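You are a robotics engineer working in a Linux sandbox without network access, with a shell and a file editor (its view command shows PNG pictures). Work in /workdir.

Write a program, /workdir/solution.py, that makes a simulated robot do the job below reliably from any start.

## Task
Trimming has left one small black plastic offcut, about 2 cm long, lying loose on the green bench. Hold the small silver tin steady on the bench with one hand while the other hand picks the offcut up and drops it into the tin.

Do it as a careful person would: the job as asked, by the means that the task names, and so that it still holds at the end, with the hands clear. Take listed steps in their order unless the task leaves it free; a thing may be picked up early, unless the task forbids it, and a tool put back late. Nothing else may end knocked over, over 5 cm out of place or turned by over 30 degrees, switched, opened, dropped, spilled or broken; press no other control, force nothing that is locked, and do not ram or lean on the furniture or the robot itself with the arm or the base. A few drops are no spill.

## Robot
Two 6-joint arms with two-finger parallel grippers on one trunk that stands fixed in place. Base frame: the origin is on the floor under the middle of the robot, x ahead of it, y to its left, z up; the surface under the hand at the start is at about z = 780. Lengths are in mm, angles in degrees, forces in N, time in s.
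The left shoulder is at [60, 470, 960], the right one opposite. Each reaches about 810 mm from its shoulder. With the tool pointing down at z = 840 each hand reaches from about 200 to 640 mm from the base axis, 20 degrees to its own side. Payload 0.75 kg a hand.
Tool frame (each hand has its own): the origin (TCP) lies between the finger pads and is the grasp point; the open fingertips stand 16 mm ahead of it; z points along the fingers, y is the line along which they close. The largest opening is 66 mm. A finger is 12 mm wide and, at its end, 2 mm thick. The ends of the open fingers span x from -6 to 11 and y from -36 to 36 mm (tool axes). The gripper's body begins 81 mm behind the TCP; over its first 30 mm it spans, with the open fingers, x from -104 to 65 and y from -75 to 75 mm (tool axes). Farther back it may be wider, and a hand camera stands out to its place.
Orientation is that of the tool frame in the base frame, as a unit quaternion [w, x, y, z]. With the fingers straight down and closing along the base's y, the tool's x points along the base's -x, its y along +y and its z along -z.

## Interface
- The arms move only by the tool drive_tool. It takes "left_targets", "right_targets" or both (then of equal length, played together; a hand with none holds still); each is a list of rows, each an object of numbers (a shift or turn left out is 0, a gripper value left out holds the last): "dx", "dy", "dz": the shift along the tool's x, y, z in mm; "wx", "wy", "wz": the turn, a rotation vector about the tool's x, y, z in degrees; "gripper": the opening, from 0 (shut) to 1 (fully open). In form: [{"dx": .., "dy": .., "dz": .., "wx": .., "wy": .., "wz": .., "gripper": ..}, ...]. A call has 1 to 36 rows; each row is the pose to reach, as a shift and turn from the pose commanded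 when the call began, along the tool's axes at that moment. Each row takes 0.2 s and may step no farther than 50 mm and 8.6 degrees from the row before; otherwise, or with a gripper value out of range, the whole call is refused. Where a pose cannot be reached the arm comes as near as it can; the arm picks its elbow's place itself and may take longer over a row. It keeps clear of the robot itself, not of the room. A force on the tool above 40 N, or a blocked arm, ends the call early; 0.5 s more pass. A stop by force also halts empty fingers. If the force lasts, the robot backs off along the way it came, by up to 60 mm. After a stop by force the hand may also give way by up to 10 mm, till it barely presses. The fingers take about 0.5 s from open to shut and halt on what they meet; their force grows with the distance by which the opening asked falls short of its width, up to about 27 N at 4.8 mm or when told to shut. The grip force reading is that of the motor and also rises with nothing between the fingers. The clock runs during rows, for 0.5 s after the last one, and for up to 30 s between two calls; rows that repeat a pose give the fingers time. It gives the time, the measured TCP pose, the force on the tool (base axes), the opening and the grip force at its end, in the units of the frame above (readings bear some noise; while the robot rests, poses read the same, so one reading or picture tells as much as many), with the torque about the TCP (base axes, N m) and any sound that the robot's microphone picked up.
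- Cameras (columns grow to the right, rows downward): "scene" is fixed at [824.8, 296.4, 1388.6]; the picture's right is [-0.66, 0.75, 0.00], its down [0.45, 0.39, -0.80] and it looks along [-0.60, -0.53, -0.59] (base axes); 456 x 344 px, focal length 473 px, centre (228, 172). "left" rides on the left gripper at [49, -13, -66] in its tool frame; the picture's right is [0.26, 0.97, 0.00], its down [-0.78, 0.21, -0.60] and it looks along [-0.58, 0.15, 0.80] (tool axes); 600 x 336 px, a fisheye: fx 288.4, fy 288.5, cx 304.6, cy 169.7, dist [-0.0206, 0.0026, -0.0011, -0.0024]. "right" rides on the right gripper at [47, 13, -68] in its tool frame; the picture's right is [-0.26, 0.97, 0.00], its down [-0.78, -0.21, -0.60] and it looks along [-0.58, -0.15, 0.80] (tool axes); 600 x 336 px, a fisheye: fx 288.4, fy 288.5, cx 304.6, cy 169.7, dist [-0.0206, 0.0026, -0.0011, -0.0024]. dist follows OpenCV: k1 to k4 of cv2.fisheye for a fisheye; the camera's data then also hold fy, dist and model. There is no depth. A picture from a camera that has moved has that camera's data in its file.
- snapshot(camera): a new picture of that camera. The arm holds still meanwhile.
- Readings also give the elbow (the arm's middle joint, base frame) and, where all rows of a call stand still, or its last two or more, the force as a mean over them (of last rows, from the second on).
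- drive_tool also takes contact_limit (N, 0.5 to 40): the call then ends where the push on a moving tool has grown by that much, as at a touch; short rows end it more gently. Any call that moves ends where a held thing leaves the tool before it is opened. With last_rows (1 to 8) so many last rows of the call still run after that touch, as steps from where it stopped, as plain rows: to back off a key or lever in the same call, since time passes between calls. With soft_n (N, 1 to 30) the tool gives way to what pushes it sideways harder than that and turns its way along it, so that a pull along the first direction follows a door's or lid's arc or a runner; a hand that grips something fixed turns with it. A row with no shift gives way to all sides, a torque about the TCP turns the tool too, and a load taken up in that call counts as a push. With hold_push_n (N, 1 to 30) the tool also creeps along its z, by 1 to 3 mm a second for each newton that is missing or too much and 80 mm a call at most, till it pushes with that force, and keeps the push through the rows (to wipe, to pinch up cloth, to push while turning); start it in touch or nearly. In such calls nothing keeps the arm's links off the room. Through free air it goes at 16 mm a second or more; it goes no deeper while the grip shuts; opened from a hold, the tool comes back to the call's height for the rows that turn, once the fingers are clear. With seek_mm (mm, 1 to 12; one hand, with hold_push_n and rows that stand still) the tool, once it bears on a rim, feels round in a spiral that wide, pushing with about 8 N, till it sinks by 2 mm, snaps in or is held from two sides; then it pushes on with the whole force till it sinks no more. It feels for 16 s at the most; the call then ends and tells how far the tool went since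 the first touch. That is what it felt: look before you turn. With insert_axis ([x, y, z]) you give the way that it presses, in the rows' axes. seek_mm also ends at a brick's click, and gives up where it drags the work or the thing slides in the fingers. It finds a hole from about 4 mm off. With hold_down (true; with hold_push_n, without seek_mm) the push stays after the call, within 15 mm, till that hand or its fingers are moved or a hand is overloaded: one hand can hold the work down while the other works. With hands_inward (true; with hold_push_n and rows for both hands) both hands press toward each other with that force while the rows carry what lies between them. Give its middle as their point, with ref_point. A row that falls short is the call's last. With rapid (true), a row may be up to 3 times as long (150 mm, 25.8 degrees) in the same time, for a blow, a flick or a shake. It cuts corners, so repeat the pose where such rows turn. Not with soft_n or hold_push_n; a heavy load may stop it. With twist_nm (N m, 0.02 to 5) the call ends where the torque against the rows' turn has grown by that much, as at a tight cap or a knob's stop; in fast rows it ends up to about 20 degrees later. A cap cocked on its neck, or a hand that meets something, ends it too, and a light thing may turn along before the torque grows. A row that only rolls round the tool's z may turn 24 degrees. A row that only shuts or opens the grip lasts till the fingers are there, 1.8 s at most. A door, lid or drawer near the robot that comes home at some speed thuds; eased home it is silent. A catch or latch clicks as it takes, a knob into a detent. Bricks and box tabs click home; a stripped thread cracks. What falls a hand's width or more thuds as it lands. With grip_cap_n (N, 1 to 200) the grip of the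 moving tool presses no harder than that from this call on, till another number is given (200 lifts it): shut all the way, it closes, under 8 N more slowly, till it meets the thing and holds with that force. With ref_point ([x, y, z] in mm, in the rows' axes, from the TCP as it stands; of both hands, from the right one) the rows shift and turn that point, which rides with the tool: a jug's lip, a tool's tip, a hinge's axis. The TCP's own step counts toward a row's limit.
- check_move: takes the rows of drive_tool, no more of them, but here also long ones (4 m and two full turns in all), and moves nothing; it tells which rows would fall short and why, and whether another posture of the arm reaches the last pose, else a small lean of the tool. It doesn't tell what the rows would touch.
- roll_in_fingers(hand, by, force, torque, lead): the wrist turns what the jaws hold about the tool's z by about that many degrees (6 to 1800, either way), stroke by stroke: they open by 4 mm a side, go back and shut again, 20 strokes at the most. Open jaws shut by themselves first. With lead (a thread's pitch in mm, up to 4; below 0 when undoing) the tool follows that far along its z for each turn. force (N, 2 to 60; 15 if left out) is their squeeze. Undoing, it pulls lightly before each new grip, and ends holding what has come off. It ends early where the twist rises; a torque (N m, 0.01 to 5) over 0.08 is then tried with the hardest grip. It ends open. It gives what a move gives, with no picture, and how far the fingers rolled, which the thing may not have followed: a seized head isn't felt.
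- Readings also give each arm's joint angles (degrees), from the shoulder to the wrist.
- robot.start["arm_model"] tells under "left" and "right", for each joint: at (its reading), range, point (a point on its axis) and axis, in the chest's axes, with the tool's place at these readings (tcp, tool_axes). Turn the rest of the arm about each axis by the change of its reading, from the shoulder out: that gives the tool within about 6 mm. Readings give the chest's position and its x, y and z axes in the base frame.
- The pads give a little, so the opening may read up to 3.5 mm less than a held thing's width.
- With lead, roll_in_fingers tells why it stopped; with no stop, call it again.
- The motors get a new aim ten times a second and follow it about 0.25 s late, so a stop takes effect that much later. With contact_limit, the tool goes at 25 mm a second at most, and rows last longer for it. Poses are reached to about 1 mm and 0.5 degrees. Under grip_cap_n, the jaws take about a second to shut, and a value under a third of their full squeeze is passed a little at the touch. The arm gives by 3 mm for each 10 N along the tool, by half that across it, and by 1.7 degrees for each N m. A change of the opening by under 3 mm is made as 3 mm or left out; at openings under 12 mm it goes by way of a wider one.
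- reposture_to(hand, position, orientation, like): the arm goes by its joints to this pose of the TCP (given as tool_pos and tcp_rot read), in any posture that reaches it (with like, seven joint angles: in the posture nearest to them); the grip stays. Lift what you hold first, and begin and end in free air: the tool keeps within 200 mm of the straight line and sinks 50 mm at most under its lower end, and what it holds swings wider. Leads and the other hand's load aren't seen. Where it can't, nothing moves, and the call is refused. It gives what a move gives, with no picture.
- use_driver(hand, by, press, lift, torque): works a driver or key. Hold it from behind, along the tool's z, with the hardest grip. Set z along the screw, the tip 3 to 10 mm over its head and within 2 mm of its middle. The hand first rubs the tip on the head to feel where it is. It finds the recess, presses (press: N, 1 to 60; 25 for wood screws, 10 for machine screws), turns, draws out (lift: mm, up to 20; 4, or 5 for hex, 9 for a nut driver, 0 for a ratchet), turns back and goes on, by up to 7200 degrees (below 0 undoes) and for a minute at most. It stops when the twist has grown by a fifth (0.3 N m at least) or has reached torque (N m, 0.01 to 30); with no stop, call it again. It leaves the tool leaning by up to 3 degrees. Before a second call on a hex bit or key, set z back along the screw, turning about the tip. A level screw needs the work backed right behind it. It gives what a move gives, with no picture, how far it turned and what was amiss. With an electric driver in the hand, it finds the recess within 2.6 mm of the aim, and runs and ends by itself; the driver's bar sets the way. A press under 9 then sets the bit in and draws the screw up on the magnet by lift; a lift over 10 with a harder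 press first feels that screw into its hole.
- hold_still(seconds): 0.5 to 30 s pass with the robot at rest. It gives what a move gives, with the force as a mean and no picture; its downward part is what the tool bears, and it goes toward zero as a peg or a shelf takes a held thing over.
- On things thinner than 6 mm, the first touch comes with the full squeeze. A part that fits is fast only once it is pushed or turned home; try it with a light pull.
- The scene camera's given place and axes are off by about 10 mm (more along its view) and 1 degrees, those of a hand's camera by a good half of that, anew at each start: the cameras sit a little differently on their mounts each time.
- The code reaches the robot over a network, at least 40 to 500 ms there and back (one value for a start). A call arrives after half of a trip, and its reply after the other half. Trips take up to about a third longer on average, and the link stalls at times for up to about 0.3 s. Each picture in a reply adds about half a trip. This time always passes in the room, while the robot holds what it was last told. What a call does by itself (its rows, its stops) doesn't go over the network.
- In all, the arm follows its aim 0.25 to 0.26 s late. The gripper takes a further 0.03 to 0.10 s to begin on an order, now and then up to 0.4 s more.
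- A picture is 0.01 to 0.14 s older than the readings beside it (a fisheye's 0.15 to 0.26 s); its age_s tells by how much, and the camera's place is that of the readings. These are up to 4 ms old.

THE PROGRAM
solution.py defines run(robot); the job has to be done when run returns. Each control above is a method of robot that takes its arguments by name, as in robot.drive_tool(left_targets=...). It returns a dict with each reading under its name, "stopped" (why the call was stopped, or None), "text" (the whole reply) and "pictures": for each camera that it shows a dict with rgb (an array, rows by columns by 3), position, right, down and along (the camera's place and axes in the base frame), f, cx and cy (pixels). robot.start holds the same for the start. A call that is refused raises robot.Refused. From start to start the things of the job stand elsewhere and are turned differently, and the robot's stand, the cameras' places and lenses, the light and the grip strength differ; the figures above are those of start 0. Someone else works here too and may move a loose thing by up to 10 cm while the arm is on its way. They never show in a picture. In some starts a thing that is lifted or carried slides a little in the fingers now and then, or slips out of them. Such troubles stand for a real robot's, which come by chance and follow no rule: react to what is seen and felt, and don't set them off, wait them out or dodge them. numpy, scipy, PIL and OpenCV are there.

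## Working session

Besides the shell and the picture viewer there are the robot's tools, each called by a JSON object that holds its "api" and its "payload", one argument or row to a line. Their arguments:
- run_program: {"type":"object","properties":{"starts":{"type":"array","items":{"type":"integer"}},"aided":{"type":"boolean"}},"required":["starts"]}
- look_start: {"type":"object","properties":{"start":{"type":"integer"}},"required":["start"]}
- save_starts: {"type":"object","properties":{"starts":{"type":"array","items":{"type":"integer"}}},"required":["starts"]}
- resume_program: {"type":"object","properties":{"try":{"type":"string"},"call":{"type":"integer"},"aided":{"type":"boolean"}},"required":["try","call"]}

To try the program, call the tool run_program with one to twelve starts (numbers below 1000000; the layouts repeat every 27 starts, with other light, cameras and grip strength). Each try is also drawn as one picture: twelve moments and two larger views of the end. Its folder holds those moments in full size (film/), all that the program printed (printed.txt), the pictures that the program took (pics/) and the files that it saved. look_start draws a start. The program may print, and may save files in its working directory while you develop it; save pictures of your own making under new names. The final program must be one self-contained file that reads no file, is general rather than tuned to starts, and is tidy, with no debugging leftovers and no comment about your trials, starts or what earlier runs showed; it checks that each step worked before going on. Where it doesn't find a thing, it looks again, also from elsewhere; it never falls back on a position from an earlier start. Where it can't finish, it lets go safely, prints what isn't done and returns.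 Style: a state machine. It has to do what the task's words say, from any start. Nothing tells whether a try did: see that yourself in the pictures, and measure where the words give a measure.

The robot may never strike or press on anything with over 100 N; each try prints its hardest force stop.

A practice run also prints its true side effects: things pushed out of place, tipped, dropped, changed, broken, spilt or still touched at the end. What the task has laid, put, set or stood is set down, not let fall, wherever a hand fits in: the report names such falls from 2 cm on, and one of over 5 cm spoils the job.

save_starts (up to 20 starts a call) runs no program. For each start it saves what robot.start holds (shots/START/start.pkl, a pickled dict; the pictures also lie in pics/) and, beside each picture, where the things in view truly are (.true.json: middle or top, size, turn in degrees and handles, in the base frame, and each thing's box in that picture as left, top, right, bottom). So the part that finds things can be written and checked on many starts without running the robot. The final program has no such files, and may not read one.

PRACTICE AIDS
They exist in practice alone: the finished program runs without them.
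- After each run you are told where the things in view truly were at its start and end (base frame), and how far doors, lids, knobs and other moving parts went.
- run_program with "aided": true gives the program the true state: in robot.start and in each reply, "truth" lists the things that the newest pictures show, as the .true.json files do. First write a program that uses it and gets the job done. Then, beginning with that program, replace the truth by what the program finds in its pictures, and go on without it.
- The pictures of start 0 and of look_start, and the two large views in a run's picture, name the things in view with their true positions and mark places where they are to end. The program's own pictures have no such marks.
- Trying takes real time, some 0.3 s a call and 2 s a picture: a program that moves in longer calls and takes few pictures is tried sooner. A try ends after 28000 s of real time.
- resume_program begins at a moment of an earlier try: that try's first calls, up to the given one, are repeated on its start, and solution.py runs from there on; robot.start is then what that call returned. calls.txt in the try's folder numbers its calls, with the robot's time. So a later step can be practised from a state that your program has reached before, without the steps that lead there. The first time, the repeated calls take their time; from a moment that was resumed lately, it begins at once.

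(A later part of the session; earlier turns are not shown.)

```bash
cd /workdir && cat solution.py | head -150; ls runs; sed -n 1,40p runs/006_start5/calls.txt; python - <<'EOF'
import pickle
st,L=pickle.load(open('runs/006_start5/log.pkl','rb'))
print(st.keys()); d=L[0][3]; print({k:v for k,v in d.items() if k not in('pictures','truth')}); print(st['truth']); print({k:v for k,v in L[0][2]['pictures']['left'].items() if k!='rgb'}); print(L[0][2].keys())
EOF
```

```text
import numpy as np, pickle
from scipy.spatial.transform import Rotation as Ro
np.set_printoptions(precision=1,suppress=True,linewidth=200)
DOWN=np.diag([-1.,1,-1])
def ori(yaw,lean=(0,0)):
    return Ro.from_rotvec([-lean[1],lean[0],0],degrees=True).as_matrix()@Ro.from_euler('z',yaw,degrees=True).as_matrix()@DOWN
class B:
    def __init__(s,r):
        s.r=r; s.last=r.start; s.log=[]; s.cmd={h:s.pose(h) for h in ('left','right')}
    def pose(s,h):
        q=s.last[h+'_tcp_rot']; return np.array(s.last[h+'_tool_pos']),Ro.from_quat(list(q[1:])+[q[0]]).as_matrix()
    def rows(s,h,p,R,g=None,step=35,hold=0):
        p0,R0=s.cmd[h]; d=R0.T@(np.array(p)-p0); w=Ro.from_matrix(R0.T@R).as_rotvec(degrees=True)
        n=int(max(1,np.ceil(np.linalg.norm(d)/step),np.ceil(np.linalg.norm(w)/7)))
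        rows=[dict(zip(('dx','dy','dz','wx','wy','wz'),map(float,np.r_[d,w]*min(n,i+1)/n))) for i in range(n+hold)]
        if g is not None:
            for r in rows: r['gripper']=g/66
        return rows
    def rep(s,h,tag):
        p,R=s.pose(h); pc,Rc=s.cmd[h]
        print(tag,'t',s.last['t'],'cmd',pc,'err',p-pc,Ro.from_matrix(R@Rc.T).as_rotvec(degrees=True),'F',s.last[h+'_force'],s.last.get(h+'_mean force'),'w',s.last[h+'_width'],s.last[h+'_finger_force'],(s.last['stopped'] or '')[:70])
    def move(s,h,p,R,g=None,step=35,hold=0,**k):
        rows=s.rows(h,p,R,g,step,hold)
        s.last=s.r.drive_tool(**{h+'_targets':rows},**k); s.cmd[h]=(np.array(p,float),R)
        s.rep(h,f'{h[0]} move n={len(rows)}')
        if s.last['stopped']: s.cmd[h]=s.pose(h)
    def wait(s,h,t=.5):
        s.last=s.r.hold_still(seconds=t); s.rep(h,'   wait')
    def snap(s,h,tag):
        r=s.r.snapshot(camera=h); s.log.append((tag,h,r,dict(s.last,pictures=None))); return r
TW=np.array([[0,0,1.],[0,1,0],[-1,0,0]])
class K:
    def __init__(s,start,h):
        m=start['arm_model'][h]; P=np.array(m['point'])+start['chest position']
        s.S=P[1]; s.L1=np.linalg.norm(P[3]-P[1]); s.L2=np.linalg.norm(P[5]-P[3]); s.L3=np.linalg.norm(np.array(m['tcp'])-m['point'][5])
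    def ik(s,p,R):
        d=p-s.L3*R[:,2]-s.S; a=np.arctan2(d[1],d[0]); r=np.hypot(d[0],d[1]); D=np.linalg.norm(d)
        u=np.arctan2(d[2],r)+np.arccos((s.L1**2+D*D-s.L2**2)/(2*s.L1*D)); f=np.arctan2(d[2]-s.L1*np.sin(u),r-s.L1*np.cos(u))
        F=Ro.from_euler('ZY',[a,-f]).as_matrix()
        return np.degrees(np.r_[a,u,f-u,Ro.from_matrix(F.T@R@TW.T).as_euler('XYX')])
    def fk(s,q):
        a,u,e,*w=np.radians(q); f=u+e
        R=Ro.from_euler('ZY',[a,-f]).as_matrix()@Ro.from_euler('XYX',w).as_matrix()@TW
        r=s.L1*np.cos(u)+s.L2*np.cos(f)
        return s.S+[r*np.cos(a),r*np.sin(a),s.L1*np.sin(u)+s.L2*np.sin(f)]+s.L3*R[:,2],R
def turn(axis, degrees): return Ro.from_euler(axis,degrees,degrees=True).as_matrix()
def facing(yaw, lean=0.0, roll=0.0): return turn("z", yaw) @ turn("y", 180.0 - lean) @ turn("z", roll)
def run(robot):
    b=B(robot); b.rep=lambda *a:None
    T={t['name']:t for t in robot.start['truth']}; t=np.array(T['offcut tin']['centre'])+[0,0,18]
    def jm(h,k,p,R):
        q0=k.ik(*b.cmd[h]); q1=k.ik(np.array(p,float),R); p0,R0=b.cmd[h]
        n=int(max(np.abs(q1-q0)/[3,3,3,5,5,6]).round()+2)
        n=int(max(n,np.ceil(Ro.from_matrix(R0.T@R).magnitude()*57.3/5.5)))
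        rows=[]
        for i in range(1,n+2):
            p,R=k.fk(q0+(q1-q0)*min(i,n)/n)
            rows.append((p,R))
        for i in range(0,len(rows),36):
            p0,R0=b.cmd[h]
            b.last=robot.drive_tool(**{h+'_targets':[dict(zip(('dx','dy','dz','wx','wy','wz'),map(float,np.r_[R0.T@(p-p0),Ro.from_matrix(R0.T@R).as_rotvec(degrees=True)]))) for p,R in rows[i:i+36]]})
            b.cmd[h]=rows[i:i+36][-1]
            if b.last['stopped']: print(b.last['stopped'])
    ks={h:K(robot.start,h) for h in ('left','right')}
    for h,sg in (('left',1),('right',-1)): jm(h,ks[h],[250,330*sg,1020],facing(-30*sg))
    for h,sg in (('left',1),('right',-1)):
        k=ks[h]; az=np.degrees(np.arctan2(t[1]-k.S[1],t[0]-k.S[0]))
        for dy,lean,roll,d,x in ((0,0,0,220,60),(0,15,0,130,30),(0,38,0,130,20),(40,30,0,130,20),(-40,30,0,130,20),(0,20,70,130,40),(0,20,140,140,40),(0,20,-70,130,40),(0,20,-140,140,40),(0,10,0,90,30)):
            R=facing(az+dy,lean,roll); p=t-R[:,2]*d+R[:,0]*x
            if np.linalg.norm(p-200*R[:,2]-k.S)>590: continue
            jm(h,k,p,R); b.snap(h,'tin')
        jm(h,k,[250,330*sg,1020],facing(-30*sg))
    pickle.dump((robot.start,b.log),open('log.pkl','wb'))
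003_start5
004_start5
005_start11
005_start47
005_start5
006_start18
006_start24
006_start3
006_start5
1 3.9 s drive_tool
2 9.3 s drive_tool
3 14.7 s drive_tool
4 15.0 s snapshot
5 18.7 s drive_tool
6 18.9 s snapshot
7 22.4 s drive_tool
8 22.7 s snapshot
9 26.8 s drive_tool
10 27.0 s snapshot
11 33.6 s drive_tool
12 33.9 s snapshot
13 36.6 s drive_tool
14 36.9 s snapshot
15 40.6 s drive_tool
16 40.9 s snapshot
17 49.0 s drive_tool
18 50.6 s drive_tool
19 50.8 s snapshot
20 54.5 s drive_tool
21 54.8 s snapshot
22 61.1 s drive_tool
23 61.3 s snapshot
24 66.0 s drive_tool
25 72.6 s drive_tool
26 72.8 s snapshot
27 77.6 s drive_tool
28 77.8 s snapshot
29 81.7 s drive_tool
30 82.0 s snapshot
31 87.5 s drive_tool
32 87.7 s snapshot
33 90.2 s drive_tool
34 90.5 s snapshot
35 97.0 s drive_tool
36 97.3 s snapshot
37 103.4 s drive_tool
dict_keys(['stopped', 'text', 't', 'left_tool_pos', 'left_tcp_rot', 'left_force', 'left_ft_torque', 'left_width', 'left_finger_force', 'left_joint angles', 'left_elbow', 'right_tool_pos', 'right_tcp_rot', 'right_force', 'right_ft_torque', 'right_width', 'right_finger_force', 'right_joint angles', 'right_elbow', 'chest position', 'chest axes', 'truth', 'pictures', 'arm_model'])
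{'stopped': None, 'text': "t: 14.7\nleft_tool_pos: [394.6, 131.4, 1037.9]\nleft_tcp_rot: [0.003, 0.382, 0.924, -0.001]\nleft_force: [-14.0, 16.2, -7.6]\nleft_ft_torque: [-0.35, -0.17, 0.0]\nleft_width: 65.9\nleft_finger_force: 0.1\nleft_joint angles: [45.4, 23.8, 0.0, 60.9, 0.0, 94.8, 0.4]\nleft_elbow: [182.9, 345.0, 1210.0]\nright_tool_pos: [250.7, -328.9, 1018.9]\nright_tcp_rot: [-0.003, -0.258, 0.966, 0.003]\nright_force: [9.4, 8.5, 5.9]\nright_ft_torque: [-0.19, 0.42, -0.04]\nright_width: 65.9\nright_finger_force: 0.2\nright_joint angles: [36.2, -22.4, 0.0, 120.4, 0.4, 82.2, 6.1]\nright_elbow: [12.1, -505.0, 1260.1]\nleft joints allow a turn about the tool's z of: [170.0, -170.0]\nchest position: [-0.1, 0.1, 960.0]\nchest axes: [[1.0, 0.0, 0.0], [0.0, 1.0, 0.0], [0.0, 0.0, 1.0]]", 't': 14.7, 'left_tool_pos': [394.6, 131.4, 1037.9], 'left_tcp_rot': [0.003, 0.382, 0.924, -0.001], 'left_force': [-14.0, 16.2, -7.6], 'left_ft_torque': [-0.35, -0.17, 0.0], 'left_width': 65.9, 'left_finger_force': 0.1, 'left_joint angles': [45.4, 23.8, 0.0, 60.9, 0.0, 94.8, 0.4], 'left_elbow': [182.9, 345.0, 1210.0], 'right_tool_pos': [250.7, -328.9, 1018.9], 'right_tcp_rot': [-0.003, -0.258, 0.966, 0.003], 'right_force': [9.4, 8.5, 5.9], 'right_ft_torque': [-0.19, 0.42, -0.04], 'right_width': 65.9, 'right_finger_force': 0.2, 'right_joint angles': [36.2, -22.4, 0.0, 120.4, 0.4, 82.2, 6.1], 'right_elbow': [12.1, -505.0, 1260.1], "left joints allow a turn about the tool's z of": [170.0, -170.0], 'chest position': [-0.1, 0.1, 960.0], 'chest axes': [[1.0, 0.0, 0.0], [0.0, 1.0, 0.0], [0.0, 0.0, 1.0]]}
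[{'name': 'offcut tin', 'centre': [437.0, 87.0, 797.0], 'size': [90.0, 120.0, 35.0], 'yaw': -36.0, 'tilt': 0, 'foot_top_z': [780.0, 815.0]}, {'name': 'plastic offcut', 'centre': [386.0, -68.0, 783.0], 'size': [19.0, 6.0, 5.0], 'yaw': 90.0, 'tilt': 1, 'foot_top_z': [780.0, 785.0]}, {'name': 'black nipper handle', 'centre': [606.0, 75.0, 785.0], 'moves': 'turns', 'axis': [0.0, 0.0, -1.0], 'pivot': [660.0, 47.0, 785.0], 'now': 20.0, 'shut_open': [0.0, 20.0]}, {'name': 'sprue nippers', 'centre': [613.0, 33.0, 785.0], 'size': [150.0, 35.0, 13.0], 'yaw': 6.0, 'tilt': 0, 'foot_top_z': [779.0, 791.0]}, {'name': 'plastic frame', 'centre': [605.0, -193.0, 798.0], 'size': [190.0, 150.0, 36.0], 'yaw': -94.0, 'tilt': 0, 'foot_top_z': [780.0, 816.0]}]
{'position': array([ 352.1,  156.6, 1104.9]), 'right': array([ 5.009e-01,  8.655e-01, -2.000e-04]), 'down': array([ 0.6914, -0.4   ,  0.6017]), 'along': array([ 0.5206, -0.3016, -0.7987]), 'f': 288.4, 'cx': 304.6, 'cy': 169.7, 'fy': 288.5, 'dist': array([-0.0206,  0.0026, -0.0011, -0.0024]), 'model': 'fisheye', 'age_s': 0.229}
dict_keys(['stopped', 'text', 'taken', 'truth', 'pictures'])
```

```bash
cd /workdir && cat base.py; cat runs/003_start5/printed.txt | head -80; ls runs/003_start5/pics | head -50
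```

```text
import numpy as np, pickle
from scipy.spatial.transform import Rotation as Ro
np.set_printoptions(precision=1,suppress=True,linewidth=200)
DOWN=np.diag([-1.,1,-1])
def ori(yaw,lean=(0,0)):
    return Ro.from_rotvec([-lean[1],lean[0],0],degrees=True).as_matrix()@Ro.from_euler('z',yaw,degrees=True).as_matrix()@DOWN
class B:
    def __init__(s,r):
        s.r=r; s.last=r.start; s.log=[]; s.cmd={h:s.pose(h) for h in ('left','right')}
    def pose(s,h):
        q=s.last[h+'_tcp_rot']; return np.array(s.last[h+'_tool_pos']),Ro.from_quat(list(q[1:])+[q[0]]).as_matrix()
    def rows(s,h,p,R,g=None,step=35,hold=0):
        p0,R0=s.cmd[h]; d=R0.T@(np.array(p)-p0); w=Ro.from_matrix(R0.T@R).as_rotvec(degrees=True)
        n=int(max(1,np.ceil(np.linalg.norm(d)/step),np.ceil(np.linalg.norm(w)/7)))
        rows=[dict(zip(('dx','dy','dz','wx','wy','wz'),map(float,np.r_[d,w]*min(n,i+1)/n))) for i in range(n+hold)]
        if g is not None:
            for r in rows: r['gripper']=g/66
        return rows
    def rep(s,h,tag):
        p,R=s.pose(h); pc,Rc=s.cmd[h]
        print(tag,'t',s.last['t'],'cmd',pc,'err',p-pc,Ro.from_matrix(R@Rc.T).as_rotvec(degrees=True),'F',s.last[h+'_force'],s.last.get(h+'_mean force'),'w',s.last[h+'_width'],s.last[h+'_finger_force'],(s.last['stopped'] or '')[:70])
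    def move(s,h,p,R,g=None,step=35,hold=0,**k):
        rows=s.rows(h,p,R,g,step,hold)
        s.last=s.r.drive_tool(**{h+'_targets':rows},**k); s.cmd[h]=(np.array(p,float),R)
        s.rep(h,f'{h[0]} move n={len(rows)}')
        if s.last['stopped']: s.cmd[h]=s.pose(h)
    def wait(s,h,t=.5):
        s.last=s.r.hold_still(seconds=t); s.rep(h,'   wait')
    def snap(s,h,tag):
        r=s.r.snapshot(camera=h); s.log.append((tag,h,r,dict(s.last,pictures=None))); return r
[{'name': 'offcut tin', 'centre': [437.0, 87.0, 797.0], 'size': [90.0, 120.0, 35.0], 'yaw': -36.0, 'tilt': 0, 'foot_top_z': [780.0, 815.0]}, {'name': 'plastic offcut', 'centre': [386.0, -68.0, 783.0], 'size': [19.0, 6.0, 5.0], 'yaw': 90.0, 'tilt': 1, 'foot_top_z': [780.0, 785.0]}, {'name': 'black nipper handle', 'centre': [606.0, 75.0, 785.0], 'moves': 'turns', 'axis': [0.0, 0.0, -1.0], 'pivot': [660.0, 47.0, 785.0], 'now': 20.0, 'shut_open': [0.0, 20.0]}, {'name': 'sprue nippers', 'centre': [613.0, 33.0, 785.0], 'size': [150.0, 35.0, 13.0], 'yaw': 6.0, 'tilt': 0, 'foot_top_z': [779.0, 791.0]}, {'name': 'plastic frame', 'centre': [605.0, -193.0, 798.0], 'size': [190.0, 150.0, 36.0], 'yaw': -94.0, 'tilt': 0, 'foot_top_z': [780.0, 816.0]}]
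{'stopped': None, 'text': 'right hand would fall short: row 1, 2 (row 1: the arm is stretched; short by 171.0 mm and 0.0 degrees; no clear posture reaches the last pose from here)', 'right hand would fall short': 'row 1, 2 (row 1: the arm is stretched; short by 171.0 mm and 0.0 degrees; no clear posture reaches the last pose from here)', 'truth': [{'name': 'offcut tin', 'centre': [437.0, 87.0, 797.0], 'size': [90.0, 120.0, 35.0], 'yaw': -36.0, 'tilt': 0, 'foot_top_z': [780.0, 815.0]}, {'name': 'plastic offcut', 'centre': [386.0, -68.0, 783.0], 'size': [19.0, 6.0, 5.0], 'yaw': 90.0, 'tilt': 1, 'foot_top_z': [780.0, 785.0]}, {'name': 'black nipper handle', 'centre': [606.0, 75.0, 785.0], 'moves': 'turns', 'axis': [0.0, 0.0, -1.0], 'pivot': [660.0, 47.0, 785.0], 'now': 20.0, 'shut_open': [0.0, 20.0]}, {'name': 'sprue nippers', 'centre': [613.0, 33.0, 785.0], 'size': [150.0, 35.0, 13.0], 'yaw': 6.0, 'tilt': 0, 'foot_top_z': [779.0, 791.0]}, {'name': 'plastic frame', 'centre': [605.0, -193.0, 798.0], 'size': [190.0, 150.0, 36.0], 'yaw': -94.0, 'tilt': 0, 'foot_top_z': [780.0, 816.0]}], 'pictures': {}}
{'stopped': None, 'text': 'right hand would fall short: row 3, 4, 5, 6, 7, 8, 9, 10, 11, 12 (row 3: the arm is stretched; short by 15.0 mm and 0.0 degrees; no clear posture reaches the last pose from here)', 'right hand would fall short': 'row 3, 4, 5, 6, 7, 8, 9, 10, 11, 12 (row 3: the arm is stretched; short by 15.0 mm and 0.0 degrees; no clear posture reaches the last pose from here)', 'truth': [{'name': 'offcut tin', 'centre': [437.0, 87.0, 797.0], 'size': [90.0, 120.0, 35.0], 'yaw': -36.0, 'tilt': 0, 'foot_top_z': [780.0, 815.0]}, {'name': 'plastic offcut', 'centre': [386.0, -68.0, 783.0], 'size': [19.0, 6.0, 5.0], 'yaw': 90.0, 'tilt': 1, 'foot_top_z': [780.0, 785.0]}, {'name':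 'black nipper handle', 'centre': [606.0, 75.0, 785.0], 'moves': 'turns', 'axis': [0.0, 0.0, -1.0], 'pivot': [660.0, 47.0, 785.0], 'now': 20.0, 'shut_open': [0.0, 20.0]}, {'name': 'sprue nippers', 'centre': [613.0, 33.0, 785.0], 'size': [150.0, 35.0, 13.0], 'yaw': 6.0, 'tilt': 0, 'foot_top_z': [779.0, 791.0]}, {'name': 'plastic frame', 'centre': [605.0, -193.0, 798.0], 'size': [190.0, 150.0, 36.0], 'yaw': -94.0, 'tilt': 0, 'foot_top_z': [780.0, 816.0]}], 'pictures': {}}
left -> [ 300  250 1000] [301.5, 249.1, 995.8] None [12.2, -9.9, 2.2] 65.9 0.1 [] 2.5
t: 2.5
left_tool_pos: [301.5, 249.1, 995.8]
left_tcp_rot: [-0.006, 0.336, 0.942, 0.002]
left_force: [12.2, -9.9, 2.2]
left_ft_torque: [0.15, 0.25, 0.04]
left_width: 65.9
left_finger_force: 0.1
left_joint angles: [42.4, -4.1, 0.0, 107.2, 0.1, 77.7, 3.0]
left_elbow: [88.0, 445.0, 1264.1]
right_tool_pos: [281.0, -73.3, 1073.0]
right_tcp_rot: [-0.004, 0.0, 1.0, -0.005]
right_force: [2.6, 6.0, 3.9]
right_ft_torque: [-0.15, 0.03, -0.01]
right_width: 65.9
right_finger_force: 0.0
right_joint angles: [60.9, 20.6, 0.0, 59.2, 0.0, 100.9, 60.8]
right_elbow: [139.1, -329.1, 1220.1]
left joints allow a turn about the tool's z of: [170.0, -170.0]
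chest position: [-0.1, 0.1, 960.0]
chest axes: [[1.0, 0.0, 0.0], [0.0, 1.0, 0.0], [0.0, 0.0, 1.0]]
right -> [386. -68. 900.] [383.5, -67.6, 909.7] None [-6.3, -5.2, 2.5] 65.9 0.0 [] 4.5
right -> [386. -68. 900.] [387.6, -66.7, 898.7] None [-1.9, -1.2, 3.6] 65.9 0.0 [] 7.1
right -> [386. -68. 900.] [387.4, -69.9, 894.9] None [-0.6, -2.1, 2.9] 65.9 0.1 [] 10.9
right -> [386. -68. 900.] [386.8, -69.0, 894.8] None [8.5, 7.9, 2.8] 65.9 0.0 [] 13.5
taken ['stopped', 'text', 'taken', 'truth', 'pictures']
right -> [386. -68. 900.] [385.3, -68.5, 894.8] None [-0.3, -2.4, -4.1] 44.9 0.0 [] 15.4
right -> [386. -68. 900.] [385.3, -68.5, 894.8] None [6.5, 8.9, -3.4] 25.1 0.1 [] 17.4
right -> [386. -68. 900.] [385.4, -68.1, 894.9] None [5.0, 5.3, -7.1] 0.0 26.1 [] 19.5
right -> [386. -68. 840.] [387.8, -61.4, 867.6] None [1.6, 3.4, 6.2] 28.0 0.1 [] 21.1
right -> [386. -68. 808.] [386.1, -66.2, 807.3] None [2.3, 3.8, 5.0] 28.0 0.0 [] 22.6
right -> [386. -68. 790.] [386.3, -68.1, 801.3] stopped in row 3 (right hand): the force on the tool changed by as much as was asked; the commanded pose now lies on the row's line, as far along as the tool got [10.9, 12.3, 0.0] 28.0 0.1 [] 24.4
t: 24.4
left_tool_pos: [301.4, 249.0, 995.8]
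left_tcp_rot: [-0.006, 0.338, 0.941, 0.002]
left_force: [2.3, -2.8, 3.5]
left_ft_torque: [0.32, 0.16, 0.02]
left_width: 65.9
left_finger_force: 0.1
left_joint angles: [42.4, -4.1, 0.0, 107.2, 0.1, 77.7, 2.9]
left_elbow: [87.8, 443.9, 1264.0]
right_tool_pos: [386.3, -68.1, 801.3]
right_tcp_rot: [-0.002, 0.708, -0.707, -0.001]
right_force: [10.9, 12.3, 0.0]
right_ft_torque: [-0.3, 0.33, 0.04]
right_width: 28.0
right_finger_force: 0.1
right_joint angles: [50.9, 43.4, 0.0, 73.5, 0.1, 62.8, -39.3]
right_elbow: [216.8, -276.1, 1136.9]
right joints allow a turn about the tool's z of: [210.0, -130.0]
chest position: [-0.1, 0.1, 960.0]
chest axes: [[1.0, 0.0, 0.0], [0.0, 1.0, 0.0], [0.0, 0.0, 1.0]]
stopped in row 3 (right hand): the force on the tool changed by as much as was asked; the commanded pose now lies on the row's line, as far along as the tool got
right -> [386.3 -68.1 802.3] [386.3, -68.1, 801.3] None [6.4, 6.6, -2.0] 28.0 0.0 [] 25.8
t: 28.6
left_tool_pos: [301.4, 249.0, 995.8]
left_tcp_rot: [-0.006, 0.338, 0.941, 0.002]
left_force: [1.0, -3.3, 3.0]
left_mean force: [1.79, -2.87, 2.48]
left_ft_torque: [0.32, 0.22, -0.03]
left_width: 65.9
left_finger_force: 0.1
left_joint angles: [42.4, -4.1, 0.0, 107.2, 0.1, 77.7, 2.9]
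left_elbow: [87.8, 443.9, 1264.0]
right_tool_pos: [386.9, -67.1, 804.3]
right_tcp_rot: [-0.006, 0.708, -0.706, -0.002]
right_force: [5.5, 5.7, -0.6]
right_mean force: [5.88, 6.2, -0.99]
right_ft_torque: [-0.03, -0.04, 0.0]
right_width: 0.0
right_finger_force: 13.2
right_joint angles: [50.9, 43.1, 0.0, 73.5, 0.1, 62.8, -39.3]
right_elbow: [217.0, -276.9, 1138.0]
right joints allow a turn about the tool's z of: [210.0, -130.0]
chest position: [-0.1, 0.1, 960.0]
chest axes: [[1.0, 0.0, 0.0], [0.0, 1.0, 0.0], [0.0, 0.0, 1.0]]
right -> [386.3 -68.1 861.3] [383.1, -72.4, 844.6] None [-1.0, -1.8, -9.3] 0.0 13.4 [] 30.2
000_left.json
000_left.png
000_right.json
000_right.png
000_scene.json
000_scene.png
005_right.json
005_right.png
008_right.json
008_right.png
010_right.json
010_right.png
013_right.json
013_right.png
015_right.json
015_right.png
017_right.json
017_right.png
020_right.json
020_right.png
022_right.json
022_right.png
024_right.json
024_right.png
026_right.json
026_right.png
030_right.json
030_right.png
033_right.json
033_right.png
034_scene.json
034_scene.png
038_right.json
038_right.png
042_left.json
042_left.png
045_left.json
045_left.png
047_left.json
047_left.png
049_left.json
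049_left.png
052_left.json
052_left.png
054_left.json
054_left.png
```

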